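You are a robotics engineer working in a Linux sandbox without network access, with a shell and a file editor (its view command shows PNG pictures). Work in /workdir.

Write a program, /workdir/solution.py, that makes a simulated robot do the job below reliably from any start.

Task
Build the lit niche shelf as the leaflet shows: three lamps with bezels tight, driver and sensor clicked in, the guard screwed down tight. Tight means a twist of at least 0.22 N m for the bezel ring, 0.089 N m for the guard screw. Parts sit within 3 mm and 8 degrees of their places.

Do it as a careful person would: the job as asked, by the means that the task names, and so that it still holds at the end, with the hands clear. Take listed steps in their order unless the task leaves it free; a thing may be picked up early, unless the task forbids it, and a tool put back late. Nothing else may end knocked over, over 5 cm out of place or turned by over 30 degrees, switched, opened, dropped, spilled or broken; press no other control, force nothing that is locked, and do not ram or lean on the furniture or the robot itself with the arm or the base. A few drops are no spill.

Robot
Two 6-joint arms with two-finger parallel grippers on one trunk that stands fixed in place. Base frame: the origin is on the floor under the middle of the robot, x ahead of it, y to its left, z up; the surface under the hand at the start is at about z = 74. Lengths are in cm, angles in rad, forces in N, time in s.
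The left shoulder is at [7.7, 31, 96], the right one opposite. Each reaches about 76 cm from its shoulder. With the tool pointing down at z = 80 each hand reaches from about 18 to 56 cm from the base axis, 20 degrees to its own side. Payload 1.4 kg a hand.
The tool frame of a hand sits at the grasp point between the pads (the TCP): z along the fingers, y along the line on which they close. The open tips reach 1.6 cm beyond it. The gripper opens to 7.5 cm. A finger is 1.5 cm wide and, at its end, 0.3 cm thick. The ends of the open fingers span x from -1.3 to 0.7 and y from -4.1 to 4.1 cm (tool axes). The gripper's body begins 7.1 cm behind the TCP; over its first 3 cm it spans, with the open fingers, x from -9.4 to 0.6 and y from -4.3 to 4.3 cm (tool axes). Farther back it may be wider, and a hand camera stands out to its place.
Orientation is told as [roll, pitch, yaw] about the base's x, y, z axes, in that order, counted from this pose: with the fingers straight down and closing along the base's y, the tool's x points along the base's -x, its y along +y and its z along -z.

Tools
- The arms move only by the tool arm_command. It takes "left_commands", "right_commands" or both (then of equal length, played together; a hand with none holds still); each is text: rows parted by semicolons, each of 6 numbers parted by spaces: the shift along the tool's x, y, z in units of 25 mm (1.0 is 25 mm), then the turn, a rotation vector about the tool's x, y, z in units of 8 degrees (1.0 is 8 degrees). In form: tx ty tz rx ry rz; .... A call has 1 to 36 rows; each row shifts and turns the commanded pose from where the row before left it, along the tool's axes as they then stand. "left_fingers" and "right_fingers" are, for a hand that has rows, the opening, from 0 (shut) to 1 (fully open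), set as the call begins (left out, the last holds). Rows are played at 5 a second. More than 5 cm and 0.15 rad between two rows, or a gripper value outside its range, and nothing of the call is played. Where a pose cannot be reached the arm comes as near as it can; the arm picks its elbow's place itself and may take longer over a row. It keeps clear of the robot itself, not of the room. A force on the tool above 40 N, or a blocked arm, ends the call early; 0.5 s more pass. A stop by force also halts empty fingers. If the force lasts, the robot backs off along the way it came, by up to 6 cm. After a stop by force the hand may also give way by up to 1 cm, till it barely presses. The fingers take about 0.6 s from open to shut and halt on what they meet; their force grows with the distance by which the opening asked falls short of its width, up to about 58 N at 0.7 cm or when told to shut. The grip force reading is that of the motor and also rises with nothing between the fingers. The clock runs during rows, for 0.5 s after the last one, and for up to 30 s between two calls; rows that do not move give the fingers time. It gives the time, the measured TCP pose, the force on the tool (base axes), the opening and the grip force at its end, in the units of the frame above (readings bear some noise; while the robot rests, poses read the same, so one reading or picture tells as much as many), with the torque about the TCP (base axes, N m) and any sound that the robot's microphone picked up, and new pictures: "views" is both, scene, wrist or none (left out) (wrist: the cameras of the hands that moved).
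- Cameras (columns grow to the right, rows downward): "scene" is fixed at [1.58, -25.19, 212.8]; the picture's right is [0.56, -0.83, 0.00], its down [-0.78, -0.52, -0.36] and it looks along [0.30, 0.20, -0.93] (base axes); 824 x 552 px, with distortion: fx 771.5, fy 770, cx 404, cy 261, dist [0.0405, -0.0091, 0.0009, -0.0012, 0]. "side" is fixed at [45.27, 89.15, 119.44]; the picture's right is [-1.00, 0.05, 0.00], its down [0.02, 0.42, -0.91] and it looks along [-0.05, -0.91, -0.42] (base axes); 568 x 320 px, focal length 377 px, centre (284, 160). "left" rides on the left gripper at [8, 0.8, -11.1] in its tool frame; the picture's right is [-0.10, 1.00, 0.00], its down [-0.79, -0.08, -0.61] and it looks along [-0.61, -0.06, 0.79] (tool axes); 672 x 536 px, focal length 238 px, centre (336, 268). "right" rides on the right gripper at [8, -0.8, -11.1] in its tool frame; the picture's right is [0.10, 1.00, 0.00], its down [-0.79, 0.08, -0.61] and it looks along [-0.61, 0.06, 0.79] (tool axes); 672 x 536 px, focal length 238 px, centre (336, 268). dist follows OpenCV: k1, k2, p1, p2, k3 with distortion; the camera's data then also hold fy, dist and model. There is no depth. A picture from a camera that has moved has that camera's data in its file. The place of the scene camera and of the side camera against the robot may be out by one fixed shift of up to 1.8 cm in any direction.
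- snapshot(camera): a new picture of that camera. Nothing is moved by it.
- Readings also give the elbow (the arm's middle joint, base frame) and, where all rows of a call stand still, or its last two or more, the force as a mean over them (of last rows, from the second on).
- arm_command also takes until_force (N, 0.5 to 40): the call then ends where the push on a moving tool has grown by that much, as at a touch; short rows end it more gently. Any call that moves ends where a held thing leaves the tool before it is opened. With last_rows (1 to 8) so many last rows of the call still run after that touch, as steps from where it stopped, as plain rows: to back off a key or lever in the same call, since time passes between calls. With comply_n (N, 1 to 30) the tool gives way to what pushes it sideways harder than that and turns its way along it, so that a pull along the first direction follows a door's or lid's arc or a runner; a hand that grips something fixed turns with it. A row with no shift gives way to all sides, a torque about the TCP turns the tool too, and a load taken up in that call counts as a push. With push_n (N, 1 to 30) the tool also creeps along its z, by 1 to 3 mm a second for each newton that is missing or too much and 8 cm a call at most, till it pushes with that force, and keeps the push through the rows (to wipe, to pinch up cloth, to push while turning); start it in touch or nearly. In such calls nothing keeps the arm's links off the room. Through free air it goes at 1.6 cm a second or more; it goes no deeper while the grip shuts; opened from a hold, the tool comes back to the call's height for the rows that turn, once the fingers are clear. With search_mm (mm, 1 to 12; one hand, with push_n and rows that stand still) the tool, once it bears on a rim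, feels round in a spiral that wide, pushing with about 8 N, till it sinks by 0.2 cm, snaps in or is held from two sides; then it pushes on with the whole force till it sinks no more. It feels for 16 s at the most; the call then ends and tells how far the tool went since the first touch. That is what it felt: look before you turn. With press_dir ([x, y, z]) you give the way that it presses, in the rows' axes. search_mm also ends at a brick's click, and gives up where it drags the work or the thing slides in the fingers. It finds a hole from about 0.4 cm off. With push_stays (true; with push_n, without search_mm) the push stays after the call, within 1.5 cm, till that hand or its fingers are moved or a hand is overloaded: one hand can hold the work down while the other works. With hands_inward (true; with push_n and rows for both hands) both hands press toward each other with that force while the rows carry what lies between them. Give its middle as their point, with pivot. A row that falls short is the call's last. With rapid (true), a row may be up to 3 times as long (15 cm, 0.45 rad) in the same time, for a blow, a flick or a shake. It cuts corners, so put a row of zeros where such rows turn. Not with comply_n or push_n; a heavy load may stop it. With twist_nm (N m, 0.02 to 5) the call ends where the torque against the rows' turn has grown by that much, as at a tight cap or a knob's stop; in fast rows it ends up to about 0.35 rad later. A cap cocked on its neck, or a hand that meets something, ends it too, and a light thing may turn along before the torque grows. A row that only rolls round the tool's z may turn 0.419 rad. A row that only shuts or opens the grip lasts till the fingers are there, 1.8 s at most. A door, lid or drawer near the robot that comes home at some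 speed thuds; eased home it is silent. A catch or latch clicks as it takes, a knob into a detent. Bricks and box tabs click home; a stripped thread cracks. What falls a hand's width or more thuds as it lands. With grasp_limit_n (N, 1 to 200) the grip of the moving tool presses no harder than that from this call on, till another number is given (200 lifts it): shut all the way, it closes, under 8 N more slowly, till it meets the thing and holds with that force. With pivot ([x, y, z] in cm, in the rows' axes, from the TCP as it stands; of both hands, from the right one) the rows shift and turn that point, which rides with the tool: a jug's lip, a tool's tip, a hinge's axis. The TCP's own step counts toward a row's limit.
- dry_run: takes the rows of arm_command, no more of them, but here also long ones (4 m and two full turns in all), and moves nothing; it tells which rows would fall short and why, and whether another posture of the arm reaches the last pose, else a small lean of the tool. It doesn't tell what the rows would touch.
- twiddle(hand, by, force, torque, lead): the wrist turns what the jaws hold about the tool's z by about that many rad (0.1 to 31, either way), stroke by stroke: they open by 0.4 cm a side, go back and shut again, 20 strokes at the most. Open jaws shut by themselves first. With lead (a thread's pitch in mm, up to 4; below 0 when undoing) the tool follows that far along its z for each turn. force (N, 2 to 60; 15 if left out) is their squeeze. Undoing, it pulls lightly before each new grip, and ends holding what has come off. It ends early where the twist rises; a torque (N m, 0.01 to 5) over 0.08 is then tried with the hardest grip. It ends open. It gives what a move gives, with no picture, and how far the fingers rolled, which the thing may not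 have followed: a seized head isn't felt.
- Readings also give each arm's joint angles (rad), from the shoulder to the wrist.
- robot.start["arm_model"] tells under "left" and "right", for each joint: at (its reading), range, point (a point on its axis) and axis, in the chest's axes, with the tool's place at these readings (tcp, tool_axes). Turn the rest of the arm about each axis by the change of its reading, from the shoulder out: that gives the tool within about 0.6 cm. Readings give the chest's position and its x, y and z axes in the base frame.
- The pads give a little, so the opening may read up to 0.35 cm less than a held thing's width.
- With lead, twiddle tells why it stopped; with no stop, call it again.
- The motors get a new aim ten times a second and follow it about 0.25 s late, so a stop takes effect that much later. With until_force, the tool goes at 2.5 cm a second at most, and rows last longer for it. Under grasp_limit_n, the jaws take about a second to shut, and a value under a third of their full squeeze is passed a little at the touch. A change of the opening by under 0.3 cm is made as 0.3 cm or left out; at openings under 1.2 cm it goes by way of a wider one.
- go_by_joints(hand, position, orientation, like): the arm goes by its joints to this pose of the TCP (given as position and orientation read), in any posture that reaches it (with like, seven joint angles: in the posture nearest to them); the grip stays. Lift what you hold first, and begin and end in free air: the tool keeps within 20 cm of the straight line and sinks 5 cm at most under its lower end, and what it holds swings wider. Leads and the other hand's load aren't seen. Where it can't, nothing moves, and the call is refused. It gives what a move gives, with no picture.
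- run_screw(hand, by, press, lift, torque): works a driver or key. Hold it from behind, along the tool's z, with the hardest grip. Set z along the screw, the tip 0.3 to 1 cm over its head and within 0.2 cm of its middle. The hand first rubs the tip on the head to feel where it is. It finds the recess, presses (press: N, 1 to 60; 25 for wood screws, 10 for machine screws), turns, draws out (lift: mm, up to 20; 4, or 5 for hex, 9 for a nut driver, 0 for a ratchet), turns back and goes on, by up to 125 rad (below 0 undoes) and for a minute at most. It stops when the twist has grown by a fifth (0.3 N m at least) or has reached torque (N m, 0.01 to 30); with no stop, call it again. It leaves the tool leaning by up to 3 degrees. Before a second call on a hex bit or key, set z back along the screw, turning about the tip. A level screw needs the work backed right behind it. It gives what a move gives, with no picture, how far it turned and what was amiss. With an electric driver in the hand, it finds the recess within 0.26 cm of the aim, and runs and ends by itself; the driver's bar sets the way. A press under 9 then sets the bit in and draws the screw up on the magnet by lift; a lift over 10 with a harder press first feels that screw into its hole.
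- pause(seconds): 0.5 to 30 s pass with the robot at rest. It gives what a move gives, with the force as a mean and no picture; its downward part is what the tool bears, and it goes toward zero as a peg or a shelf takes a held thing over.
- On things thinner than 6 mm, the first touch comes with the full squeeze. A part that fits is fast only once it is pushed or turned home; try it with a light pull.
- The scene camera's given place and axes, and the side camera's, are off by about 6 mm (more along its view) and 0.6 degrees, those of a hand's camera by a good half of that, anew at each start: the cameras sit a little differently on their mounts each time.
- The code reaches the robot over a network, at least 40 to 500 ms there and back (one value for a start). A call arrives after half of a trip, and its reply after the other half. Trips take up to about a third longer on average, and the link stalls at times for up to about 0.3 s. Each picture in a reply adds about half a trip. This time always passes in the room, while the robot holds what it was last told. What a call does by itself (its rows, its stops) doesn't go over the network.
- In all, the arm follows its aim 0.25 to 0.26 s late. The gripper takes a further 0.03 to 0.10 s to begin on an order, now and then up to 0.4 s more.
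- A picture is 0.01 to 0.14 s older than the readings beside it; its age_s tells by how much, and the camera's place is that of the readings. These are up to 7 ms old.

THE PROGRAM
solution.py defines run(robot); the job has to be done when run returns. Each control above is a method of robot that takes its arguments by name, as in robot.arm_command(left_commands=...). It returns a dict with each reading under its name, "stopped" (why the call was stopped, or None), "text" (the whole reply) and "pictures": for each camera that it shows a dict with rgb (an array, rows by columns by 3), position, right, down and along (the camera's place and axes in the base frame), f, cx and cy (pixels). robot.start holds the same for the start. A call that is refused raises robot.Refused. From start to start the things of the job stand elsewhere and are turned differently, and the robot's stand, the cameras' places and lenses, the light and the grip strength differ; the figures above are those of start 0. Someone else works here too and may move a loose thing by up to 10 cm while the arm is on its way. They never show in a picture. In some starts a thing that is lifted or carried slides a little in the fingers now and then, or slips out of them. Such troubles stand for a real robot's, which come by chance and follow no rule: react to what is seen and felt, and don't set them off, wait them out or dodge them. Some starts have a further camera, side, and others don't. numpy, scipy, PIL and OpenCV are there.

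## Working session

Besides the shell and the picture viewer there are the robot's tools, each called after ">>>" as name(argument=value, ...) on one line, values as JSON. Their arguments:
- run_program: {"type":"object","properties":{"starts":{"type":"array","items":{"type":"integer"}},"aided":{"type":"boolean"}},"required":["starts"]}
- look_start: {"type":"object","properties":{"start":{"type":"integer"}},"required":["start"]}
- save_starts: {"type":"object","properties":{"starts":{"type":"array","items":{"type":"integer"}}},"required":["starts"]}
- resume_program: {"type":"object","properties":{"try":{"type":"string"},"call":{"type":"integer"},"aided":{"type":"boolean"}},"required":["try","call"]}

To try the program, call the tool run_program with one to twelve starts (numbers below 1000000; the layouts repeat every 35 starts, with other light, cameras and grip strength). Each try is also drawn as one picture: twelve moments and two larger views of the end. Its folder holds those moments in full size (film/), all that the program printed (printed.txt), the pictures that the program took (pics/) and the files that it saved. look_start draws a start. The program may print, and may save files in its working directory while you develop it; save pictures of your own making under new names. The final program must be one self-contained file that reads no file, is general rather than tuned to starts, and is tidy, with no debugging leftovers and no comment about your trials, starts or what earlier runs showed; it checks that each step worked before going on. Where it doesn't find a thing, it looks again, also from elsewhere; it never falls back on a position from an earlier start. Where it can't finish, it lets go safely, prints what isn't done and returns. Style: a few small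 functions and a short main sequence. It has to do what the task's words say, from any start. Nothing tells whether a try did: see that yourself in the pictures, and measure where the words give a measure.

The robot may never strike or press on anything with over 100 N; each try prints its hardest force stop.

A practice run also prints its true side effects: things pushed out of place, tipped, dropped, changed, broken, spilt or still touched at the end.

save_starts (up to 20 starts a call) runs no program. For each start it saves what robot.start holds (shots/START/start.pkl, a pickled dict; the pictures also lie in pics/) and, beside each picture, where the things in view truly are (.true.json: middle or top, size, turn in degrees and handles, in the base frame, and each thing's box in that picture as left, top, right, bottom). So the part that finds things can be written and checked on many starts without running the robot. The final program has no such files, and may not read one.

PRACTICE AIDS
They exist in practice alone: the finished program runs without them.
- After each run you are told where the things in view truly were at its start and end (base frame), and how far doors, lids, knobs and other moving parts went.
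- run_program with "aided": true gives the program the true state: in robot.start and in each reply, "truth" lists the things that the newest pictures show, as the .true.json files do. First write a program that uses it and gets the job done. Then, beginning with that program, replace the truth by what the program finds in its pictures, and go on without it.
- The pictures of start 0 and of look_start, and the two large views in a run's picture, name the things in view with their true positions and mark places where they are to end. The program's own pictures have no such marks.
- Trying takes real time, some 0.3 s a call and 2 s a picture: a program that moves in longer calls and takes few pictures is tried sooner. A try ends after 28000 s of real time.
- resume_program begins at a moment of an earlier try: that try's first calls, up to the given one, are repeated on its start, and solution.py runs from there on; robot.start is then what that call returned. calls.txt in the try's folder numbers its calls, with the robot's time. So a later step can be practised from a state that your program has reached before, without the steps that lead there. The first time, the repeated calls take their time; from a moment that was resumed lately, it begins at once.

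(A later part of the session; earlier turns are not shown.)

```bash
cd /workdir && cat src/e_scene.py src/f_rig.py
```

```text
# ---------------------------------------------------------------- the table as the scene camera shows it

CELL = 0.25
GRID = np.stack(np.meshgrid(np.arange(8, 86, CELL), np.arange(-68, 68, CELL), indexing="ij"), -1)
FROM_SHOULDER = norm(abs(GRID) - [6, 30])
TRAY, TRAY_TOP, TRAYS_APART = (14.65, 12.85), TABLE + 0.9, 63
# The wooden holders on the left and the right tray: middle of the top, half sides, radius.
SENSOR_CUP = (-1.5, -8.1, 1.2)
HOLDERS = ([((-9.2, y, 1.5), (0, 0), 3.1) for y in (-9, 0, 9)] + [((1.3, y, 0.9), (1.2, 1.7), 0) for y in (-9, 0, 9)],
           [((-1.8, y, 0.9), (2.2, 0.4), 0) for y in (3.3, 8.7)]
           + [(SENSOR_CUP, (0, 0), 1.3), ((11.4, -9.2, 0.5), (1.15, 2.9), 0)])


def level(z, points=GRID):
    return np.concatenate([points, np.full(points.shape[:-1] + (1,), z)], -1)


def cells(points):
    """Column and row of the grid for these points."""
    return (points[..., 1::-1] - GRID[0, 0, ::-1]) / CELL


def disc(radius):
    return cv2.getStructuringElement(cv2.MORPH_ELLIPSE, (2 * round(radius / CELL) + 1,) * 2)


def tone(rgb, wood):
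    """Lightness, blueness and greenness over those of the table's wood."""
    r, g, b = np.moveaxis(np.log((rgb + 8) / (wood + 8)), -1, 0)
    return np.stack([g, b - r, g - (r + b) / 2], -1).astype(np.float32)


def likeness(tones, colour):
    return np.exp(-(((tones[..., :2] - colour[:2]) / colour[2:]) ** 2).sum(-1)).astype(np.float32)


def peaks(scores, apart, least, most):
    """Row and column of the highest places that lie this many cells apart, best first."""
    scores, found = scores.copy(), []
    while len(found) < most and scores.max() > least:
        found.append(np.unravel_index(np.argmax(scores), scores.shape))
        cv2.circle(scores, (int(found[-1][1]), int(found[-1][0])), int(apart), 0, -1)
    return found


def on_level(view, point, z):
    """Where the line of sight through this point meets a height."""
    return view.eye + (point - view.eye) * (z - view.eye[2]) / (point[2] - view.eye[2])


def tray_scores(lightness, shown, yaw):
    """How well a tray with this turn fits each cell, by the step or the thin shadow along its edges."""
    spin = cv2.getRotationMatrix2D(cells(np.array([45.0, 0])).tolist(), -np.degrees(yaw), 1)
    turned, shown = (cv2.warpAffine(image, spin, image.shape[::-1]) for image in (lightness, shown))
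    n, m, score = round(TRAY[0] / CELL), round(TRAY[1] / CELL), 0
    for axis, along, off in ((0, (2 * m, 1), n), (1, (1, 2 * n), m)):
        for way in (-1, 1):
            inside, outside = np.roll(turned, 2 * way, axis), np.roll(turned, -2 * way, axis)
            line_like = np.clip(np.minimum(inside, outside) - turned, -0.02, 0.06)
            step_like = np.clip(outside - inside, -0.02, 0.1)
            score = score + np.roll(cv2.blur((line_like + 0.3 * step_like) * shown, along), -way * off, axis)
    return cv2.warpAffine(score, cv2.invertAffineTransform(spin), score.shape[::-1])


class Scene:
    """One picture, laid flat over the table."""
    LEVEL = 76.6

    def __init__(self, view):
        self.view = view
        pixels = view.project(level(self.LEVEL))
        rgb, self.free = sample(view.image, pixels), sample(view.free, pixels) > 0.9
        warm = self.free & (gap(move(52), (17, 55), GRID) == 0) & (abs(rgb[..., 2] / (rgb[..., 0] + 1) - 0.68) < 0.14)
        self.wood = np.median(rgb[warm & (rgb[..., 1] > np.percentile(rgb[warm, 1], 25))], 0)
        self.tones = tone(rgb, self.wood)

    def clutter(self):
        """Where something other than wood stands."""
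        odd = ((self.tones[..., 1] > 0.2) | (self.tones[..., 0] < -0.7)) & self.free
        return cv2.morphologyEx(odd.astype(np.uint8), cv2.MORPH_OPEN, disc(0.75))

    def specks(self):
        """How much each cell looks like a small bit of metal that lies alone on wood."""
        around = [(cv2.medianBlur(np.clip(100 * self.tones[..., k] + 128, 0, 255).astype(np.uint8), 13) - 128.0) / 100
                  for k in (0, 1)]
        lighter, bluer = self.tones[..., 0] - around[0], self.tones[..., 1] - np.maximum(around[1], -0.03)
        metal = cv2.GaussianBlur(np.maximum(bluer, 0) + 0.25 * abs(lighter) * (bluer > 0.02), (0, 0), 1.2)
        ring = cv2.circle(np.zeros((19, 19)), (9, 9), 6, 1, 2)
        bare = cv2.erode((self.free & (self.clutter() == 0) & (around[0] > -0.65)).astype(np.uint8), disc(1.0))
        return (metal - 3 * cv2.filter2D(metal, -1, ring / ring.sum())) * bare

    def spots(self, kind, most, where=True):
        """Poses where the colours are those of this kind of thing, with their scores, best first."""
        if kind is SCREW:
            scores = 6 * self.specks() * where
            return [(scores[at], move(*GRID[at], self.LEVEL)) for at in peaks(scores, 1.0 / CELL, 0.2, most)]
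        size = max(kind.half) + kind.radius + 2
        local = np.stack(np.meshgrid(span(size, CELL), span(size, CELL), indexing="ij"), -1)
        yaws = np.arange(0, PI, 0.08) if any(kind.half) else [0.0]
        maps = [(likeness(self.tones, colour) * self.free, inner, outer) for colour, inner, outer in kind.looks]
        scores = np.ones((len(yaws),) + self.free.shape, np.float32)
        for score, yaw in zip(scores, yaws):
            distance = gap(turn(yaw * Z), kind.half, local)
            for like, inner, outer in maps:
                zone = ((distance >= inner) & (distance <= outer)).astype(np.float32)
                seen = cv2.filter2D(self.free.astype(np.float32), -1, zone / zone.sum())
                score *= np.maximum(cv2.filter2D(like, -1, zone / zone.sum()), 0) / np.maximum(seen, 0.7)
        best = scores.max(0) ** (1 / len(maps)) * where
        return [(best[at], move(*GRID[at], self.LEVEL) @ turn(yaws[np.argmax(scores[:, at[0], at[1]])] * Z))
                for at in peaks(best, (1.5 * kind.radius + 1.2 * max(kind.half)) / CELL, 0.15, most)]

    def search(self, edges, poses, blur, spread):
        """The best fit of a flat model near the best of these poses."""
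        scores = np.concatenate([edge_scores(self.view, edges, some, blur) for some in np.array_split(poses, 20)])
        best = poses[np.argmax(scores)]
        return Fit([self.view], lambda eye: edges, best, [spread, spread, 0.01, 1e-4, 1e-4, 0.03], (3, 2, 2))

    def shelf(self, model, last=None):
        """The shelf's pose, for a model of its edges: where it was seen last, or wherever its colour shows."""
        spots = [T @ turn(a * Z) @ move(z=SHELF_TOP - self.LEVEL) for _, T in self.spots(SHELF, 1) for a in (0, PI)]
        for guesses in filter(len, ([last] * (last is not None), spots)):
            poses = [shifted(T @ turn(a * Z), span(2.4, 0.3), span(2.4, 0.3)) for T in guesses for a in span(0.16, 0.04)]
            fit = self.search(model(1000 * Z)[::2], np.concatenate(poses), 1.5, 1.0)
            trace("scene shelf", fit.share)
            if fit.share > (0.45 if guesses is spots else 0.55):
                return fit.pose
        raise Trouble("the shelf is not in sight")

    def table_edge(self):
        """A pose on the table's near edge, with x pointing over the table."""
        poses = np.concatenate([shifted(move(25, 0, TABLE) @ turn(a * Z), span(14, 0.4), [0]) for a in span(0.075, 0.015)])
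        strips = [np.c_[np.full(56, x), span(55, 2)[:56], np.zeros(56)] for x in (-2, -0.6, 0.6, 2)]
        pixels = self.view.project(np.array([carry_all(poses, strip) for strip in strips]))
        wooden = likeness(tone(sample(self.view.image, pixels), self.wood), TABLE_WOOD)
        rise = (wooden[2:].mean(0) - wooden[:2].mean(0)) * (sample(self.view.free, pixels).min(0) > 0.9)
        return poses[np.argmax(rise.sum(1))]

    def trays(self, edge, shelf):
        """The two trays, which stand left and right of the shelf behind the table's edge."""
        pixels, yaws = self.view.project(level(TRAY_TOP)), span(0.14, 0.0175)
        lightness = tone(sample(self.view.image, pixels), self.wood)[..., 0]
        shown = (sample(self.view.free, pixels) > 0.9) & (gap(shelf, SHELF.half, GRID) > 2.0)
        scores = np.array([tray_scores(lightness, cv2.erode(shown.astype(np.uint8), disc(0.5)), yaw) for yaw in yaws])
        best = scores.max(0) + (gap(edge @ move(TRAY[0] + 7), (4, 50), GRID) == 0)
        with_partner = best + np.roll(cv2.dilate(best, np.ones((round(8 / CELL),) * 2)), round(TRAYS_APART / CELL), 1)
        left = peaks(with_partner * (GRID[..., 1] > 10), 1, 0, 1)[0]
        right = peaks(best * (gap(move(*GRID[left]) @ move(y=-TRAYS_APART), (4, 4), GRID) == 0), 1, 0, 1)[0]
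        return [move(*GRID[at], TRAY_TOP) @ turn(yaws[np.argmax(scores[:, at[0], at[1]])] * Z) for at in (left, right)]


# ---------------------------------------------------------------- both arms and what is known of the table

class Rig:
    """The arms, the shelf and the parts. A Kalman filter over the arms' errors and the shelf's place
    ties the arms and the cameras together."""

    def __init__(self, robot):
        self.robot = robot
        self.arms = [Arm(robot, side) for side in SIDES]
        self.state = np.r_[USUAL_ERRORS, USUAL_ERRORS, 0, 0, 0]
        self.doubt = block_diag(*[arm.first_doubt() for arm in self.arms], np.eye(3))
        self.scene_shift = np.zeros(3)
        self.fitted = []        # parts on the shelf, with their poses in its frame
        self.loose = []         # what the scene camera takes for parts, the likeliest first
        self.strays = []        # parts that were let go somewhere and should be looked for there first
        self.misses = []        # poses of the tool at which a grasp has failed
        self.corners = []       # places beside which a tray has been pushed away
        self.edge = self.trays = self.clutter = self.bare = None

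    @property
    def shelf(self):
        return move(*self.state[-3:-1], SHELF_TOP) @ turn(self.state[-1] * Z)

    def put_shelf(self, T, shift, angle):
        self.state[-3:] = *T[:2, 3], yaw_of(T)
        self.doubt[-3:], self.doubt[:, -3:] = 0, 0
        self.doubt[-3:, -3:] = np.diag([shift, shift, angle]) ** 2

    def set_state(self, state):
        self.state = state
        for arm, errors in zip(self.arms, state[:-3].reshape(2, -1)):
            arm.set_errors(errors)

    def learn(self, arm, seen, vagueness):
        """Take in that this arm's camera sees the shelf at the pose `seen`."""
        relative, before = inv(arm.pose) @ seen, self.state
        noise = (vagueness * np.diag([0.08, 0.08, 0.08, 0.004, 0.004, 0.002])) ** 2
        self.doubt += np.diag(([0.001] * 6 + [0.04] * 3 + [0] * 2) * 2 + [0.1, 0.1, 0.005]) ** 2

        def miss(state):
            self.set_state(state)
            return step_of(relative @ inv(self.shelf) @ arm.pose)

        state = before
        for _ in range(2):
            r = miss(state)
            H = np.array([(r - miss(state + 1e-5 * e)) / 1e-5 for e in np.eye(len(state))]).T
            gain = self.doubt @ H.T @ np.linalg.inv(H @ self.doubt @ H.T + noise)
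            state = before + gain @ (r + H @ (state - before))
        self.doubt = self.doubt - gain @ H @ self.doubt
        trace("learn", arm.side, miss(before) * [10, 10, 10, 57, 57, 57], miss(state) * [10, 10, 10, 57, 57, 57])
        self.set_state(state)

    def shelf_edges(self, eye):
        """The edges of the shelf and of the parts on it, as far as they are in sight."""
        edges = SHELF_EDGES
        for part in self.fitted:
            if part.kind is not SCREW:
                edges = unhidden(edges, eye, part.pose, part.kind.half, part.kind.radius + 0.15)
                edges = np.r_[edges, placed(part.pose, part.kind.edges(carry(inv(part.pose), eye)))]
        return edges

    def find_shelf(self, view, reach, angle):
        """The shelf as this picture shows it, searched within this many cm and rad of where it was."""
        step = max(0.12, reach / 14)
        poses = np.concatenate([shifted(self.shelf @ turn(a * Z), span(reach, step), span(reach, step))
                                for a in span(angle, 0.03)])
        scores = edge_scores(view, self.shelf_edges(carry(inv(self.shelf), view.eye))[::3], poses, 1.5 + reach / 3)
        spread = [reach / 3] * 3 + [angle / 3] * 3
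        fits = [Fit([view], self.shelf_edges, self.shelf, spread, (8, 6, 4, 3, 2, 2) if reach > 1.5 else (4, 3, 2), poses[k])
                for k in np.argsort(-scores)[:1 + 5 * (reach > 1.5)]]
        return max(fits, key=lambda fit: fit.score)

    def sight_shelf(self, arm, view, covered=None):
        """Learn from this picture of the arm's camera; gives the shelf's pose as that picture shows it."""
        view, covered = copy(view), Part(arm.load.kind, arm.pose @ arm.load.pose) if arm.load else covered
        if covered:
            view.free = view.free.copy()
            view.hide(carry(covered.pose, covered.kind.outline()), 4)
        for reach, angle, share, count in ((1.2, 0.03, 0.45, 35), (3, 0.12, 0.55, 60)):
            fit = self.find_shelf(view, reach, angle)
            trace("shelf", reach, fit.count, round(fit.share, 2))
            if fit.share > share and fit.count > count:
                relative = inv(arm.pose) @ fit.pose
                if norm((fit.pose - self.shelf)[:2, 3]) > 0.7 and self.trays:
                    self.put_shelf(fit.pose, 0.5, 0.03)
                self.learn(arm, fit.pose, max(1, 140 / fit.count))
                return arm.pose @ relative
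        raise Trouble("the shelf is not where it was")

    def nearest(self, point):
        return min(self.arms, key=lambda arm: norm(point[:2] - arm.shoulder))

    def use(self, arm):
        """Have the other arm stand aside."""
        for other in self.arms:
            if other is not arm:
                other.park()
        return arm

    def scene(self):
        self.use(None)
        view = View(self.robot.snapshot(camera="scene")["pictures"]["scene"])
        view.pose[:3, 3] += self.scene_shift
        for arm in self.arms:
            for points in arm.outline():
                view.hide(points)
        return Scene(view)

    def study_shelf(self, swings=(0.0, -0.7, 0.7)):
        for arm in self.arms:
            for swing in swings:
                self.use(arm).travel(arm.viewpoint(self.shelf[:3, 3], swing * arm.sign, 8), width=OPEN)
                self.sight_shelf(arm, arm.look())

    def calibrate(self):
        """Find the shelf and the table, and learn the arms' and the cameras' errors."""
        for arm in self.arms:
            arm.calibrate_camera(self.robot.start["pictures"][arm.side])
        scene = self.scene()
        seen, edge = scene.shelf(self.shelf_edges), scene.table_edge()
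        self.put_shelf(seen, 1.5, 0.015)
        self.study_shelf()
        self.scene_shift = (self.shelf - seen)[:3, 3]
        self.edge, *self.trays = [move(*self.scene_shift) @ T for T in [edge] + scene.trays(edge, seen)]

    def refind_shelf(self):
        seen = self.scene().shelf(self.shelf_edges, self.shelf)
        if norm(step_of(inv(self.shelf) @ seen) * [1, 1, 0, 0, 0, 15]) > 1.2:
            self.put_shelf(seen, 1.0, 0.02)
            self.study_shelf()

    def wanted(self, kind):
        return len(kind.seats) - sum(part.kind is kind for part in self.fitted)

    def on_shelf(self):
        return [Part(SHELF, self.shelf)] + [Part(part.kind, self.shelf @ part.pose) for part in self.fitted]

    def surface(self, point):
        """The height of what lies under a point: shelf, tray or table."""
        if gap(self.shelf, SHELF.half, point) == 0:
            return SHELF_TOP
        return TRAY_TOP if any(gap(T, TRAY, point) < 0.3 for T in self.trays) else TABLE

    def sweep(self):
        """The table as the hands' cameras show it from above."""
        for arm in self.arms:
            for x, y in ((10, 18), (32, 18), (32, 42), (10, 42)):
                self.use(arm).travel(arm.viewpoint(carry(self.edge, [x, y * arm.sign, 0]), 0, 14), width=OPEN)
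                yield Scene(arm.look())

    def survey(self, closely=False):
        """See where the loose parts may be and what else stands on the table."""
        scene, found = self.scene(), []
        shelf, *fitted = self.on_shelf()
        where = (carry(inv(self.edge), level(TABLE))[..., 0] > 0.5) & (FROM_SHOULDER < 77)
        for part in fitted:
            where &= part.distance(GRID) > 0.8
        for each in self.sweep() if closely else [scene]:
            for kind in filter(self.wanted, PARTS):
                for score, T in each.spots(kind, self.wanted(kind) + (6 if kind is SCREW else 2), where):
                    height = 0.5 if kind is SCREW else kind.height
                    T[:3, 3] = on_level(each.view, T[:3, 3], self.surface(T[:3, 3]) + height)
                    found.append((score / (1 + 2 * (shelf.distance(T[:3, 3]) == 0)), Part(kind, T)))
        self.loose = []
        for _, part in sorted(found, key=lambda each: -each[0]):
            if all(other.kind is not part.kind or other.distance(part.middle) > 0.5 for other in self.loose):
                self.loose.append(part)
        self.clutter = scene.clutter() * where * (shelf.distance(GRID) > 2.5)
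        self.bare = where & (likeness(scene.tones, SHADED) > 0.3) & scene.free

    def likely(self):
        return [part for kind in PARTS for part in [p for p in self.loose if p.kind is kind][:self.wanted(kind)]]
```

```bash
cd /workdir && cat src/g_parts.py src/h_plan.py
```

```text
# ---------------------------------------------------------------- parts in the hands' pictures

def leanings(most):
    """Upright, and leaning to all sides by up to this angle."""
    rings = np.linspace(0, most, round(most / 0.27) + 1)[1:]
    return [move()] + [turn(t * np.array([np.cos(a), np.sin(a), 0])) for t in rings for a in np.arange(8) * PI / 4]


def levelled(T):
    """The pose with its z upright, or straight down if it is nearer to that."""
    return swung(T, np.cross(T[:3, 2] * np.sign(T[2, 2]), Z))


def across(view, T, reach, step):
    """The pose, shifted over a grid that faces the camera."""
    return view.pose @ shifted(inv(view.pose) @ T, span(reach, step), span(reach, step))


def best_of(view, kind, poses, blur=1.5):
    poses = np.array(poses)
    edges = kind.edges(carry(inv(poses[len(poses) // 2]), view.eye))
    return poses[np.argmax(edge_scores(view, edges, poses, blur))]


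def refit(views, kind, T, shift=0.5):
    """The fit of a part that lies near this pose; level, unless the pictures speak against it."""
    lean, twist, scale = 0.02 + kind.leans / 3, 0.2 if kind.ways else 1e-4, 0.05 if kind.lying else 0.003
    fit = Fit(views, kind.edges, T, [shift] * 3 + [lean, lean, twist], (4, 3, 2, 2), scale=scale)
    if abs(fit.pose[2, 2]) < 0.975:
        return fit
    flat = Fit(views, kind.edges, levelled(fit.pose), [shift] * 3 + [0.006, 0.006, twist], (3, 2, 2), scale=scale)
    return flat if flat.score > 0.85 * fit.score else fit


def search_part(view, kind, near, reach=2.0):
    """The best fit of a part within reach of a pose."""
    near = move(*near[:3, 3]) @ turn(yaw_of(near) * Z)
    turns = leanings(kind.leans)
    if any(kind.half):
        turns = [turn((a + b) * Z) @ turn(c * Y) for a in (0, PI) for b in span(0.1, 0.1) for c in span(0.25, 0.25)]
    elif kind is SENSOR:
        turns += [kind.resting(R, -kind.height * Z) for R in kind.on_side(1, PI) + kind.on_side(13)]
    starts = []
    for R in turns:
        poses = shifted(near @ R, span(reach, 0.2), span(reach, 0.2), span(1, 1))
        scores = edge_scores(view, kind.edges(carry(inv(near @ R), view.eye))[::2], poses, 2.0)
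        starts.append((scores.max(), poses[np.argmax(scores)]))
    fits = []
    for _, T in sorted(starts, key=lambda each: -each[0])[:5]:
        T = refit([view], kind, T).pose
        if kind.ways and not any(kind.half):
            poses = [T @ turn(a * Z) for a in np.arange(0, 2 * PI / kind.ways, 0.08)]
            T = max(poses, key=lambda T: edge_scores(view, kind.edges(carry(inv(T), view.eye)), T, 1.0))
        fits.append(refit([view], kind, T))
    return max(fits, key=lambda fit: fit.score)


def metal(view, point):
    """How much each pixel differs from the wood around it as bare steel does, in spots as small as a screw at this point."""
    rgb = view.rgb.copy()
    rgb[view.free == 0] = np.median(rgb[view.free > 0], 0)
    over_wood = np.log((view.rgb + np.float32(8)) / (cv2.medianBlur(rgb, 41) + np.float32(8)))
    bluer, lighter = over_wood[..., 2] - over_wood[..., 0], over_wood[..., 1]
    shine = np.clip(np.maximum(bluer / 0.2, (abs(lighter + 0.1) - 0.3) / 0.5 + 5 * np.minimum(bluer, 0)), 0, 1)
    solid = cv2.GaussianBlur(shine, (0, 0), 1) * view.free > 0.62
    _, spots, boxes, _ = cv2.connectedComponentsWithStats(solid.astype(np.uint8))
    large = norm(boxes[:, 2:4]) > 3.8 * view.focal[0] / carry(inv(view.pose), point)[2]
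    return shine * (cv2.dilate((large[spots] & solid).astype(np.uint8), np.ones((5, 5))) == 0)


def match_head(view, T, reach):
    """Score and pose of the best match of a screw's head, which is bright when seen from straight above."""
    poses, view = across(view, T, reach, 0.05), copy(view)
    pixels = view.project(carry_all(poses, np.vstack([arc(-0.1 * Z, r, Z, 16)[:, :3] for r in (0.32, 0.52)])))
    ring, around = np.split(np.log(sample(view.image, pixels)[..., 1:].mean(-1) + 15), 2, -1)
    scores = np.sort(np.clip(ring - around, -1, 1), -1)[:, :12].mean(-1)
    view.free = np.ones_like(view.free)
    return scores.max(), Fit([view], SCREW.edges, poses[np.argmax(scores)], [0.1, 0.1] + [1e-4] * 4, (2, 2), scale=0.05).pose


def match_screw(view, shine, poses):
    """Score and pose of the best match of a screw's outline among these poses, which are all turned alike."""
    T, mask = poses[len(poses) // 2], np.zeros((64, 64), np.uint8)
    middle, outline = view.project(carry(T, -0.6 * Z)), SCREW.outline()
    if T[2, 2] > 0.99:
        outline[:, 2] = np.maximum(outline[:, 2], -1.25)
    for points in np.split(carry(T, outline), 2):
        hull = cv2.convexHull((16 * (view.project(points) - middle + 32)).astype(np.int32))
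        cv2.fillConvexPoly(mask, hull, 255, cv2.LINE_AA, 4)
    away = cv2.distanceTransform((mask < 70).astype(np.uint8), cv2.DIST_L2, 3)
    offsets = np.argwhere(away < 4.5)[:, ::-1] - 32
    inside, sector = away[away < 4.5] == 0, (np.arctan2(*offsets.T) % (2 * PI) // (PI / 3))
    zones = np.array([inside] + [~inside & (sector == k) for k in range(6)], np.float32).T
    pixels = view.project(carry_all(poses, -0.6 * Z[None])) + offsets
    free = sample(view.free, pixels)
    means = (sample(shine, pixels) * free) @ zones / np.maximum(free @ zones, 0.5 * zones.sum(0) + 1e-6)
    scores = means[:, 0] - 0.7 * means[:, 1:].mean(1) - 0.4 * means[:, 1:].max(1)
    return scores.max(), poses[np.argmax(scores)]


def spot_screw(view, foot, reach):
    """Scores and poses of a screw that stands or lies near this point of a surface, one for each way it may be turned."""
    shine, grid = metal(view, foot), span(reach, 0.12)
    rough = [match_screw(view, shine, shifted(SCREW.resting(R, foot), grid, grid)) for R in [move()] + SCREW.on_side(12)]
    middle = Part(SCREW, max(rough, key=lambda match: match[0])[1]).middle
    matches = [match_screw(view, shine, across(view, SCREW.resting(R, np.r_[middle[:2], foot[2]]), 0.6, 0.06))
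               for R in [move()] + SCREW.on_side(36)]
    head = match_head(view, SCREW.resting(move(), foot), reach)
    return [head if head[0] > 0.55 else matches[0]] + matches[1:]


def settle(rig, part, eye):
    """Add a line of sight to a small part, and put the part where these lines meet what it rests on."""
    part.sightings.append((eye, part.pose[:3, 3].copy()))
    ways = [(point - eye) / norm(point - eye) for eye, point in part.sightings]
    rows = np.vstack([(np.eye(3) - np.outer(way, way)) / 0.04 for way in ways])
    wanted = np.concatenate([block @ point for block, (_, point) in zip(np.split(rows, len(ways)), part.sightings)])
    rest, options = part.pose[2, 3] - carry(part.pose, part.kind.outline())[:, 2].min(), []
    for level, spread in ((TABLE, 0.15), (TRAY_TOP, 0.15), (SHELF_TOP, 0.15), (part.pose[2, 3] - rest, 1.0)):
        A, b = np.r_[rows, [Z / spread]], np.r_[wanted, (level + rest) / spread]
        point = np.linalg.lstsq(A, b, rcond=None)[0]
        odd = 4 * (rig.surface(point + part.middle - part.pose[:3, 3]) != level) + 4 * spread
        options.append((norm(A @ point - b) ** 2 + odd, point))
    trace("settle", part.kind.name, np.array([o[0] for o in options]), min(options, key=lambda option: option[0])[1])
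    part.pose[:3, 3] = min(options, key=lambda option: option[0])[1]


def track(views, part, reach):
    """The pose of a part that should lie within reach of where it was; the last picture is the newest."""
    kind, view = part.kind, views[-1]
    if kind is SCREW:
        score, T = match_head(view, part.pose, reach)
        if score < 0.55 or part.pose[2, 2] < 0.9:
            score, T = match_screw(view, metal(view, part.middle), across(view, part.pose, reach, 0.04))
        good = score > 0.25
    else:
        fit = refit(views, kind, best_of(view, kind, across(view, part.pose, reach, 0.1)))
        score, T, good = fit.share, fit.pose, fit.share > 0.55
    trace("track", kind.name, round(score, 2), (T - part.pose)[:3, 3], "tilt", np.degrees(tilt_of(T)).round())
    if not good:
        raise Trouble(f"the {kind.name} is not where it was")
    return T


def track_load(view, hand, load):
    """How a part sits in the fingers, between which it may have slid or tipped."""
    kind, pads, before = load.kind, move(z=1.3), hand @ load.pose
    if kind is SCREW:
        score, T = match_head(view, before, 0.6)
        trace("load", round(score, 2), (inv(hand) @ T - load.pose)[:3, 3] * 10)
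        if score < 0.55:
            raise Trouble("the guard screw has moved in the fingers")
        return inv(hand) @ T
    axes, twist, scale = move(), 0.1 if kind.ways and not any(kind.half) else 0.02, 0.05 if kind.lying else 0.006
    axes[:3, :3] = np.c_[np.cross(hand[:3, 1], before[:3, 2]), hand[:3, 1], before[:3, 2]]
    moved = best_of(view, kind, [hand @ move(x, 0, z) @ pads @ turn(a * Y) @ inv(pads) @ load.pose
                                 for x in span(0.9, 0.15) for z in span(0.6, 0.2) for a in span(0.36, 0.09)])
    still, slid = (Fit([view], kind.edges, T, [0.3, 0.06, deep, 0.012, tip, twist], (3, 2, 2), axes=axes, scale=scale)
                   for T, deep, tip in ((before, 0.06, 0.008), (moved, 0.15, 0.1)))
    fit = slid if slid.score > 1.1 * still.score + 3 else still
    trace("load", fit is slid, round(fit.share, 2), fit.count, step_of(inv(pads) @ inv(hand) @ fit.pose @ inv(load.pose) @ pads) * [10, 10, 10, 57, 57, 57])
    if fit.share < 0.45:
        raise Trouble(f"the {kind.name} has moved in the fingers")
    return inv(hand) @ fit.pose


# ---------------------------------------------------------------- choosing grasps and places

class Ground:
    """How high things stand on the table, one part left out. Their sides slope, to keep the hand off them."""
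    SLOPE = 1.6

    def __init__(self, rig, without=None):
        parts, clutter = rig.likely() + rig.on_shelf(), rig.clutter.copy()
        for part in parts + [without] * bool(without):
            clutter[part.distance(GRID) < (0.5 if part.kind is SCREW else 2.2)] = 0
        clutter = cv2.morphologyEx(clutter, cv2.MORPH_OPEN, disc(0.5)) | (GRID[..., 0] < 12)
        things = [(TRAY_TOP + 3.5, cv2.distanceTransform(1 - clutter, cv2.DIST_L2, 3) * CELL)]
        for T, holders in zip(rig.trays, HOLDERS):
            things.append((TRAY_TOP, gap(T, TRAY, GRID)))
            things += [(TRAY_TOP + at[2], np.maximum(gap(T @ move(*at), half, GRID) - r, 0)) for at, half, r in holders]
        things += [(carry(part.pose, part.kind.outline())[:, 2].max(), part.distance(GRID)) for part in parts
                   if without is None or norm(part.middle - without.middle) > 0.5 + 0.5 * without.kind.radius]
        self.height = np.max([np.maximum(top - self.SLOPE * away, TABLE) for top, away in things], 0).astype(np.float32)
        self.room = cv2.distanceTransform((rig.bare & (self.height == TABLE)).astype(np.uint8), cv2.DIST_L2, 3) * CELL

    def under(self, points):
        return np.maximum(sample(self.height, cells(points)), TABLE)

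    def free_places(self, kind, near, most=16):
        """Points of the bare table with room for a part and the fingers, those next to `near` first."""
        good = (self.room > kind.radius + max(kind.half) + 1.5) & (abs(FROM_SHOULDER - 35) < 12) & (GRID[..., 0] > 20)
        return [np.r_[GRID[at], TABLE] for at in peaks(good / (1 + norm(GRID - near[:2])), 5 / CELL, 0, most)]


def opening(kind):
    return min(kind.width + 1.7, OPEN)


def grasps(kind):
    """Poses of the tool in the frame of a part."""
    yaws = [0, PI] if any(kind.half) else np.arange(24) * PI / 12
    pitches = np.radians(np.arange(-132, 228, 6) if kind.lying else np.arange(-36, 49, 6))
    holds = [hand_at([*handle, -kind.depth], yaw, pitch) @ inv(pad_point(kind, pitch))
             for handle in kind.handles for yaw in yaws for pitch in pitches]
    if kind is SCREW:  # taken askew, it turns between the fingers; that will do to bring it to a better place
        side = inv(kind.resting(turn(kind.lying * Y), 0 * Z))
        holds += [side @ hand_at([0.15, 0, 0.3], yaw, pitch) @ inv(pad_point(kind, pitch))
                  for yaw in yaws if abs(np.sin(yaw)) > 0.4 for pitch in np.radians([-15, 0, 15, 30, 42, 48])]
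    return np.array(holds)


def pad_point(kind, pitch):
    """The place between the pads that goes to a part's grasping depth."""
    return move(0.12, 0, 1.3) if kind.lying else move(np.clip(1.5 * pitch, -0.5, 0.5), 0, 1.55)


def likes(kind, T):
    """All poses in which a part is the same as in this one."""
    n = kind.ways or 24
    return np.array([T @ turn(2 * PI * k / n * Z) for k in range(n)])


def costs(arm, ground, poses, width, steep=0.5):
    """How bad these poses of the tool are: for their tilt, the joints' limits and what the hand would touch."""
    cost = np.full(poses.shape[:-2], np.inf)
    ok = PI - tilt_of(poses) < max(0.92, 2 * steep - 0.1)
    margins = arm.margins(raised(poses[ok], 1.5)) - [0, 0, 0.08, 0, 0, 0, 0]
    ok[ok] = margins.min(-1) > 0.03
    if ok.any():
        margins, poses = margins[margins.min(-1) > 0.03], poses[ok]
        points = carry_all(poses, hand_points(width))
        deep = np.maximum((ground.under(points) - points[..., 2]).max(-1) - 0.1, 0)
        cost[ok] = (((PI - tilt_of(poses)) / steep) ** 2 + (poses[:, 2, 1] / 0.3) ** 2
                    + 3 * np.exp(-margins / 0.13).sum(-1) + np.where(deep < 1.2, (deep / 0.2) ** 2, np.inf))
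    return cost


def fitting_costs(rig, arm, ground, poses, kind):
    """The same for poses at a seat, where the camera should be over the shelf, and straight over a screw."""
    if kind is SCREW:
        aslant = np.arccos(poses[..., 2, :3] @ [0.54, 0, -0.84])
        return costs(arm, ground, poses, 1.5) + np.where(aslant < 0.17, (aslant / 0.15) ** 2, np.inf)
    blind = gap(rig.shelf, (11, 4.5), carry_all(poses, np.array([[6.0, 0, 0]]))[..., 0, :])
    return costs(arm, ground, poses, opening(kind), 0.25) + (blind / 5) ** 2 * (kind is not SHELF)


def rests(kind, point):
    """Poses in which a part may be put down at a point. From the steepest of its tilts the sensor falls on its side."""
    tilts = {SCREW: [kind.lying], SENSOR: [0, kind.lying, 1.85, PI]}.get(kind, [0])
    return [kind.resting(R, point) for tilt in tilts for R in kind.on_side(12, tilt)]


def plan(rig, part, seat):
    """The arm and the grasp for a part, and where to put it down first if it can't go straight to its seat.

    `seat` is in the base frame; with None the part only goes out of the way.
    """
    kind, ground, width = part.kind, Ground(rig, part), opening(part.kind)
    if not kind.ways and abs(part.pose[2, 2]) < 0.999:
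        part.pose = part.pose @ turn(np.arctan2(-part.pose[2, 1], -part.pose[2, 0]) * Z)
    holds = grasps(kind)
    hands = part.pose @ holds
    again = sum(6 * (norm((hands - T)[:, :3, :3].reshape(-1, 9)) < 0.6) * (norm((hands - T)[:, :3, 3]) < 1.5) for T in rig.misses)
    askew = 3 * (abs(holds[:, 2, 1]) > 0.1)
    take = np.array([costs(arm, ground, hands, width) + again + askew for arm in rig.arms])
    give = np.zeros_like(take)
    if seat is not None:
        ends = likes(kind, raised(seat, kind.short))[:, None] @ holds
        give = np.array([fitting_costs(rig, arm, ground, ends, kind).min(0) for arm in rig.arms])
    total, stages = (take + give + (np.inf if seat is None else 0))[:, None], [None]
    if total.min() > 6 + 3 * (kind is SCREW) and kind is not SHELF:
        near = np.array([30, 50 * np.sign(part.pose[1, 3])]) if seat is None else rig.shelf[:2, 3]
        stages += [T for point in ground.free_places(kind, near) for T in rests(kind, point)]
    if len(stages) > 1:
        put, ahead = np.array([costs(arm, ground, np.array(stages[1:])[:, None] @ holds, width) for arm in rig.arms]), give
        for _ in range(3):
            later = (put + (ahead + askew)[:, None]).min((0, 2))[:, None] + 4
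            ahead = np.minimum(give, (put + later).min(1))
        total = np.concatenate([total, take[:, None] + put + later], 1)
    a, s, g = np.unravel_index(np.argmin(total), total.shape)
    trace("plan", kind.name, part.pose[:3, 3], "tilt", np.degrees(tilt_of(part.pose)).round(), rig.arms[a].side, "direct",
          total[:, 0].min().round(1), "best", total.min().round(1), "take", take[a, g].round(1), "hand tilt",
          np.degrees(PI - tilt_of(part.pose @ holds[g])).round(), None if s == 0 else (stages[s][:3, 3], np.degrees(tilt_of(stages[s])).round()))
    if np.isinf(total.min()) or take[a, g] > 16:
        raise Trouble(f"no hand can take the {kind.name} where it lies")
    return rig.arms[a], holds[g], stages[s]
```

```bash
cd /workdir && cat src/i_skills.py
```

```text
# ---------------------------------------------------------------- finding, taking and putting down

def side_by_side(arm, T, width):
    """Pictures from left and right of a pose of the tool. As the hand doesn't turn, they tell heights well."""
    for side in (-1, 1):
        arm.travel(arm.within_reach(move(*3.5 * side * T[:3, 1] * [1, 1, 0]) @ T, 0.2), width=width)
        yield arm.look()


def examine_screw(rig, arm, point):
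    """A screw near this point as two pictures show it, with its score."""
    sights = []
    for view in side_by_side(arm, arm.viewpoint(point), OPEN):
        sights.append((view.eye, spot_screw(view, np.r_[point[:2], rig.surface(point)], 1.4 if sights else 2.4)))
        score, T = max(sights[-1][1], key=lambda match: match[0])
        trace("picture", "examine", arm, view, Part(SCREW, T))
        point = Part(SCREW, T).middle
        if score < 0.3:
            return score, Part(SCREW, T)
    scores = np.mean([[score for score, _ in matches] for _, matches in sights], 0)
    part = Part(SCREW, None)
    for eye, matches in sights:
        part.pose = matches[np.argmax(scores)][1]
        settle(rig, part, eye)
    return scores.max(), part


def examine(rig, guess):
    """Have a close look at a place where a part may be; gives the part, or None."""
    kind, arm = guess.kind, rig.use(rig.nearest(guess.middle))
    if kind is SCREW:
        score, part = examine_screw(rig, arm, guess.middle)
    else:
        arm.travel(arm.viewpoint(guess.middle), width=OPEN)
        view, foot = arm.look(), np.r_[guess.middle[:2], rig.surface(guess.middle)]
        fit = search_part(view, kind, kind.resting(move(), foot) if kind.lying else guess.pose)
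        score, part = fit.share, Part(kind, fit.pose)
        trace("picture", "examine", arm, view, part)
        if kind.lying:
            settle(rig, part, view.eye)
    trace("examine", kind.name, arm.side, guess.middle, round(score, 2), part.middle - guess.middle, "tilt", np.degrees(tilt_of(part.pose)).round())
    done = any(other.kind is kind and norm(other.middle - part.middle) < 1.5 for other in rig.on_shelf())
    if kind is SCREW and norm((carry(rig.trays[1], SENSOR_CUP) - part.middle)[:2]) < 1.3:
        return None  # the empty cup looks like a screw's head
    return part if score > (0.35 if kind is SCREW else 0.7) and not done else None


def find(rig, kind):
    """A loose part of a kind, seen from close by. Those that were missed before come last."""
    for closely in (False, True):
        rig.survey(closely)
        guesses = [part for part in rig.strays + rig.loose if part.kind is kind]
        for guess in sorted(guesses, key=lambda part: sum(part.distance(T[:3, 3]) < 2 for T in rig.misses) // 2):
            rig.strays = [part for part in rig.strays if part is not guess]
            part = examine(rig, guess)
            if part:
                return part
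    raise Trouble(f"no loose {kind.name} is in sight")


def follow(rig, arm, part, views, reach):
    """Correct the pose of a part by the newest of these pictures."""
    trace("picture", "high" if len(views) == 1 else "hover", arm, views[-1], part)
    part.pose = rig.sight_shelf(arm, views[-1]) if part.kind is SHELF else track(views, part, reach)
    if part.kind.lying:
        settle(rig, part, views[-1].eye)


def approach(rig, arm, part, grasp):
    """Bring the open fingers just over a part, looking at it on the way."""
    kind, views, part.sightings = part.kind, [], []
    high = raised(part.pose @ grasp, kind.depth + 4 + 7 * kind.lying * max(-(part.pose @ grasp)[2, 0], 0) / 1.4)
    if kind.lying:
        for view in side_by_side(arm, high, opening(kind)):
            views.append(view)
            follow(rig, arm, part, views, 1.4)
        arm.travel(raised(part.pose @ grasp, 3))
    else:
        arm.travel(arm.within_reach(high), width=opening(kind))
        views.append(arm.look())
        follow(rig, arm, part, views, 1.4)
    arm.rehearse(raised(part.pose @ grasp, kind.depth + 0.7), within=0.1, tries=2)
    if kind is not SHELF and not kind.lying:
        follow(rig, arm, part, views + [arm.look()], 0.6)


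def pick(rig, arm, part, grasp):
    """Take a part; gives whether it sits in the fingers as planned."""
    kind = part.kind
    rig.misses.append(part.pose @ grasp)
    rig.strays = [part] * (kind is not SHELF) + rig.strays
    approach(rig, rig.use(arm), part, grasp)
    goal, grazing = part.pose @ grasp, kind is SCREW and part.pose[2, 2] < 0.9
    miss = arm.lower(raised(goal, -0.45 * grazing), kind.depth + 0.7 + 0.45 * grazing)
    trace("lowered", miss * [10, 10, 10, 57, 57, 57])
    if miss[2] > 0.2 and not grazing:
        arm.send([arm.aim_at(raised(goal, -min(miss[2], 0.5)))], rest=1)
    if (arm.pose - goal)[2, 3] > 0.5:
        raise Trouble(f"the fingers met something beside the {kind.name}")
    goal = raised(goal, (arm.pose - goal)[2, 3] * grazing)
    held = move(*carry(inv(arm.pose), goal[:3, 3]) * [1, 0, 1]) @ inv(grasp)
    arm.shut(45 if kind in (SCREW, SHELF) else 30)
    trace("shut", arm.width, arm.squeeze)
    firm = abs(arm.width - kind.width) < 0.2 + 0.02 * kind.width
    if not firm and not (kind is SCREW and arm.width > 0.25):
        raise Trouble(f"the fingers did not get the {kind.name}")
    arm.load, arm.weight = Part(kind, held), kind.weight
    rig.strays = [other for other in rig.strays if other is not part]
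    rig.misses.pop()
    on_head = kind is SCREW and not grazing and part.pose[2, 3] < rig.surface(part.middle) + 1.15
    return firm and not on_head


def check_hold(arm):
    if not arm.holds:
        raise Trouble(f"the {arm.load.kind.name} slipped out of the fingers")


def let_go(rig, arm):
    """Open the fingers and go up; gives the part where it should now be."""
    part = Part(arm.load.kind, arm.pose @ arm.load.pose)
    arm.load, arm.weight = None, 0.0
    rig.strays.insert(0, part)
    arm.press(0)
    arm.open(opening(part.kind))
    arm.straight(arm.within_reach(raised(arm.pose, part.kind.depth + 2.5)), step=1.0)
    return part


def put(rig, arm, T=None):
    """Put the load down in this pose, or else at a free place nearby."""
    kind = arm.load.kind
    if T is None:
        ground = Ground(rig)
        places = np.array([T for point in ground.free_places(kind, arm.pose[:3, 3]) for T in rests(kind, point)])
        T = places[np.argmin(costs(arm, ground, places @ inv(arm.load.pose), opening(kind)))]
    arm.straight(arm.within_reach(raised(arm.pose, 2)), step=1.0)
    arm.travel(raised(T @ inv(arm.load.pose), 3))
    check_hold(arm)
    arm.lower(raised(T @ inv(arm.load.pose), -0.4), 1.0)
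    let_go(rig, arm)


def shove(rig, ground, ways):
    """Slide the shut fingertips along the best of these ways, each a cost, a first point and a shift; gives the shift."""
    turns = np.array([hand_at(0 * Z, yaw, tilt) @ turn(roll * Z) @ move(z=-1.75) for yaw in np.arange(24) * PI / 12
                      for tilt in (0, 0.3, 0.6, 0.8, 0.95, 1.05) for roll in (0, -PI / 2, PI / 2)])
    options = [(cost + sum(costs(arm, ground, move(*point) @ turns, 0, 0.6) for point in (first, first + shift + Z)),
                arm, first, shift) for arm in rig.arms for cost, first, shift in ways]
    total, arm, first, shift = min(options, key=lambda option: option[0].min())
    trace("shove", arm.side, first, shift, total.min().round(1), np.degrees(PI - tilt_of(turns[np.argmin(total)])).round())
    if np.isinf(total.min()):
        raise Trouble("no hand reaches far enough")
    start = move(*first) @ turns[np.argmin(total)]
    rig.use(arm).travel(raised(start, 3), width=0, grasp_limit_n=12)
    arm.rehearse(raised(start, 2), within=0.2, tries=1)
    trace("shove down", 10 * arm.lower(raised(start, -0.8), 2.5)[:3])
    arm.straight(move(*shift) @ raised(start, -0.8), step=0.5, rest=1)
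    trace("shove end", 10 * (arm.pose - move(*shift) @ start)[:3, 3])
    arm.straight(arm.within_reach(raised(arm.pose, 3)))
    return shift


def drag(rig, part):
    """Draw a part that no hand can take toward a better place, with the fingertips on its top."""
    ground, ways = Ground(rig, part), []
    top = np.r_[part.middle[:2], carry(part.pose, part.kind.outline())[:, 2].max()]
    for angle in np.arange(18) * PI / 9:
        way = np.array([np.cos(angle), np.sin(angle), 0])
        path = top + np.outer(np.arange(1, 8 + part.kind.radius), way)
        remote = abs(norm(abs(top[:2] + 6 * way[:2]) - [6, 30]) - 38) + 3 * max(0, 3 - carry(inv(rig.edge), path[-1])[0])
        uphill = 2 * (ground.under(path) > rig.surface(top) + 0.3).sum()
        ways += [(2 * (remote + uphill) - behind, top - behind * way, 6 * way)
                 for behind in ((0.7,) if part.kind.lying else (-1.2, 0, 1.2))]
    rig.misses.append(part.pose)
    rig.strays.insert(0, Part(part.kind, move(*0.8 * shove(rig, ground, ways)) @ part.pose))


def open_corner(rig, part):
    """If a screw lies in the corner between the table and a tray, push that tray aside; gives whether it did."""
    if part.kind is not SCREW or any(part.distance(point) < 3.5 for point in rig.corners):
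        return False
    for n, tray in enumerate(rig.trays):
        at = carry(inv(tray), part.middle)
        if at[2] < 0.1 and gap(tray, TRAY, part.middle) < 1.5:
            axis = np.argmax(abs(at[:2]) - TRAY)
            out, along = np.sign(at[axis]) * np.eye(3)[axis], np.eye(3)[1 - axis]
            ways = [(abs(x) / 5, carry(tray, (TRAY[axis] + 1.6) * out + x * along - 0.2 * Z), -4.5 * tray[:3, :3] @ out)
                    for x in span(10, 1) if 3 < abs(x - at[1 - axis]) < 7]
            rig.trays[n] = move(*0.5 * shove(rig, Ground(rig, part), ways)) @ tray
            rig.corners.append(part.middle)
            rig.strays.insert(0, part)
            return True
    return False


# ---------------------------------------------------------------- fitting

def sight(rig, arm, seat):
    """Look at the load and the shelf; gives the pose of the tool at which the load would be in its seat."""
    view = arm.look()
    check_hold(arm)
    trace("picture", "sight", arm, view, Part(arm.load.kind, arm.pose @ arm.load.pose))
    arm.load.pose = track_load(view, arm.pose, arm.load)
    return rig.sight_shelf(arm, view) @ seat @ inv(arm.load.pose)


def off_seat(arm, goal):
    """How far the load is over its seat, and how far it is turned from it."""
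    here, there = arm.pose @ arm.load.pose, goal @ arm.load.pose
    trace("off seat", (here - there)[:3, 3] * 10, step_of(inv(there) @ here)[3:] * 57)
    return (here - there)[2, 3], norm(step_of(inv(there) @ here)[3:5])


def wiggle(arm, goal, radius, twist):
    """Slide the load round in a spiral while it bears on the rim."""
    part, t = goal @ arm.load.pose, np.arange(1, 25) / 24
    path = [move(*radius * min(k + 0.3, 1) * np.array([np.cos(6 * PI * k), np.sin(6 * PI * k), 0]))
            @ part @ turn(twist * np.sin(10 * PI * k) * Z) @ inv(arm.load.pose) for k in t]
    arm.send([arm.aim_at(T) for T in path + [goal]], rest=1)


def bring(rig, arm, seat):
    """Carry the load over a seat; gives the seat, turned as is best for the hand and as high as the load stays at first."""
    kind = arm.load.kind
    seats = likes(kind, raised(seat, kind.short))
    seat = seats[np.argmin(fitting_costs(rig, arm, Ground(rig), rig.shelf @ seats @ inv(arm.load.pose), kind))]
    arm.straight(arm.within_reach(raised(arm.pose, 2)), step=1.0)
    arm.travel(raised(rig.shelf @ seat @ inv(arm.load.pose), kind.entry - kind.short + 1.5))
    return seat


NUDGES = 0.13 * np.array([[0, 0], [0, 0], [1, 0], [-1, 0], [0, 1], [0, -1]])


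def insert(rig, arm, seat):
    """Bring the load down into its seat."""
    kind, goal = arm.load.kind, sight(rig, arm, seat)
    rim = kind.entry - kind.short
    for nudge in NUDGES:
        arm.rehearse(raised(goal, rim + 0.5))
        goal = sight(rig, arm, seat)
        aim = move(*goal[:3, :2] @ nudge) @ raised(goal, -0.25)
        arm.lower(aim, rim + 0.55)
        if off_seat(arm, goal)[0] > 0.2:
            wiggle(arm, aim, 0.3, 0.03 * bool(kind.ways))
        goal = sight(rig, arm, seat)
        height, lean = off_seat(arm, goal)
        if height < 0.3 and lean < 0.07:
            return
    raise Trouble(f"the {kind.name} does not go in")


def insert_screw(rig, arm, seat):
    """Tap the screw on the guard's tab, then where the hole should be, till it sinks deeper than on the tab."""
    goal, heights = sight(rig, arm, seat), []
    ways = np.c_[np.cross(goal[:3, 1], Z), goal[:3, 1]] * [[1], [1], [0]]
    for nudge in [[0, 0.5], *NUDGES, [0.26, 0], [-0.26, 0]]:
        arm.rehearse(raised(move(*ways @ nudge) @ goal, 0.9), tries=2)
        goal = sight(rig, arm, seat)
        arm.lower(raised(move(*ways @ nudge) @ goal, -0.5), 1.4)
        heights.append(off_seat(arm, sight(rig, arm, seat))[0])
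        if heights[-1] < heights[0] - 0.13:
            return
    raise Trouble("the guard screw does not go in")


def check_seat(rig, arm, kind, seat, over=0.0):
    """See that a part sits in its seat, or this far over it."""
    view = arm.look()
    want = rig.sight_shelf(arm, view, Part(kind, rig.shelf @ raised(seat, over))) @ raised(seat, over)
    view.pose = arm.pose @ arm.mount
    trace("picture", "check", arm, view, Part(kind, want))
    T = track([view], Part(kind, want), 0.6)
    shift, turned = on_level(view, T[:3, 3], want[2, 3]) - want[:3, 3], step_of(inv(want) @ T)[3:]
    trace("check", kind.name, shift * 10, (T - want)[2, 3] * 10, turned * 57)
    if norm(shift) > (0.2 if kind is SCREW else 0.3) or norm(turned) > 0.12:
        raise Trouble(f"the {kind.name} does not sit right")


def click_in(rig, kind, seat, offset):
    """Press a part home with the shut fingers."""
    point = carry(rig.shelf @ raised(seat, kind.short), offset)
    arm = rig.use(rig.nearest(point))
    way = point[:2] - arm.shoulder
    hand = hand_at(1.55 * Z, np.arctan2(way[1], way[0]))
    arm.travel(raised(move(*point) @ hand, 2.5), width=0, grasp_limit_n=12)
    goal = move(*carry(rig.sight_shelf(arm, arm.look()) @ raised(seat, kind.short), offset)) @ hand
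    arm.rehearse(raised(goal, 0.6))
    arm.lower(raised(goal, -0.3), 0.4)
    arm.clicked = False
    for force in (8, 15, 21, 26, 30, 34, 38, 41, 44, 47, 50):
        arm.press(force, goal)
        trace("press", force, (arm.pose - goal)[:3, 3] * 10, arm.reply[arm.side + "_contact_force"], arm.clicked)
        if arm.clicked:
            break
    arm.press(0, goal)
    arm.straight(raised(goal, 3), width=OPEN)
    if not arm.clicked:
        raise Trouble(f"the {kind.name} does not click in")
    return arm


def longest_stroke(rig, point, yaws):
    """The arm that can turn the farthest over a point without a break, and the yaws of that turn."""
    poses, runs = np.array([hand_at(point, yaw) for yaw in yaws]), []
    for arm in sorted(rig.arms, key=lambda arm: norm(point[:2] - arm.shoulder)):
        good = np.flatnonzero((arm.margins(poses) - [0, 0, 0.06, 0, 0, 0.1, 0]).min(-1) > 0.04)
        runs += [(arm, yaws[run[:27]]) for run in np.split(good, np.flatnonzero(np.diff(good) > 1) + 1)]
    return max(runs, key=lambda run: len(run[1]))


class Wrench:
    """A hand that turns a ring or a screw clockwise, stroke by stroke, with its fingers this far down the part's sides."""

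    def __init__(self, rig, part, yaws, depth):
        self.rig, self.part, self.kind, self.tool = rig, part, part.kind, (1.55 - depth) * Z
        self.width, self.turned, self.strokes = min(part.kind.width * 1.2 + 0.65, OPEN), 0.0, 0
        self.arm, self.yaws = longest_stroke(rig, carry(rig.shelf @ part.pose, self.tool), yaws)
        arm, hover = rig.use(self.arm), depth + part.kind.short + 0.5
        arm.travel(hand_at(carry(rig.shelf @ part.pose, self.tool + 3 * Z), self.yaws[len(self.yaws) // 2]), width=self.width)
        self.centre()
        start = hand_at(self.point, self.yaws[0])
        arm.travel(raised(start, 3))
        arm.rehearse(raised(start, hover), within=0.1, tries=2)
        arm.lower(start, hover)

    def centre(self):
        """Look where the part is now, as the shelf may slide."""
        covered = Part(self.kind, self.rig.shelf @ raised(self.part.pose, self.kind.short))
        view = self.arm.look()
        self.point = carry(self.rig.sight_shelf(self.arm, view, covered) @ self.part.pose, self.tool)
        trace("picture", "centre", self.arm, view, covered)
        trace("centre", self.point * 10, np.degrees(yaw_of(self.rig.shelf)).round(1))

    def aims(self, yaws, push=0.0):
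        return np.array([self.arm.aim_at(hand_at(self.point, yaw), push) for yaw in yaws])

    def come_back(self, done):
        """Roll back with open fingers. The wrist's lean, which would stick where the grip left it, runs in from one side."""
        for _ in range(3):
            aims = self.aims(np.r_[self.yaws[done:0:-1], self.yaws[0] - [0.06, 0.02, 0, 0]])
            aims[:, 4] -= np.linspace(0.035, 0, len(aims))
            with suppress(Stopped):
                self.arm.send(aims)
            miss, done = self.arm.pose[:2, 3] - self.point[:2], 3
            self.arm.bias[:2] -= 0.5 * np.clip(miss, -0.4, 0.4)
            trace("    back", miss * 10)
            if norm(miss) < 0.25:
                break

    def stroke(self, grip, push, **stop):
        """Grip, turn, let go and come back; gives whether the twist stopped the turn."""
        arm, stalled = self.arm, False
        arm.shut(grip)
        trace("stroke", round(self.turned, 1), arm.width, arm.squeeze, (arm.pose[:3, 3] - self.point) * 10, arm.reply[arm.side + "_ft_torque"][2])
        if abs(arm.width - self.kind.width) > 0.25:
            raise Trouble(f"the fingers did not get the {self.kind.name}")
        try:
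            arm.send(self.aims(self.yaws, push), **stop)
        except Stopped:
            stalled = "torque" in (arm.reply["stopped"] or "")
        done = int(np.argmin(abs(wrap(self.yaws - yaw_of(arm.pose @ DOWN)))))
        trace("     end", round(self.yaws[0] - self.yaws[done], 1), arm.width, arm.squeeze, (arm.pose[:3, 3] - self.point) * 10, arm.reply[arm.side + "_ft_torque"][2], "lag", round(1000 * (arm.aim - arm.q)[5] * arm.sign), stalled)
        self.turned, self.strokes = self.turned + self.yaws[0] - self.yaws[done], self.strokes + 1
        with suppress(Stopped):
            arm.send(self.aims(self.yaws[[done, done]]), width=self.width)
        if self.strokes % 3 == 0 or stalled:
            self.centre()
        self.come_back(done)
        return stalled

    def leave(self):
        self.arm.straight(raised(self.arm.pose, 4), step=1.0)
        self.arm.jump(raised(self.arm.pose, 0.5))


def tighten_bezel(rig, part):
    wrench, stalls = Wrench(rig, part, np.arange(3.4, -3.4, -0.13), 1.2), 0
    while stalls < 2:
        if wrench.turned > 32:
            raise Trouble("the bezel ring does not get tight")
        stalls = stalls + 1 if wrench.stroke(26, 4, twist_nm=0.33) else 0
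    return wrench


def tighten_screw(rig, part):
    facing = wrap(yaw_of(rig.shelf) + PI * (part.pose[0, 3] < POCKET[0]))
    wrench = Wrench(rig, part, facing - span(1.43, 0.13), 0.5)
    while wrench.turned < 48:
        wrench.stroke(45 if wrench.turned < 40 else 200, 2)
    return wrench
```

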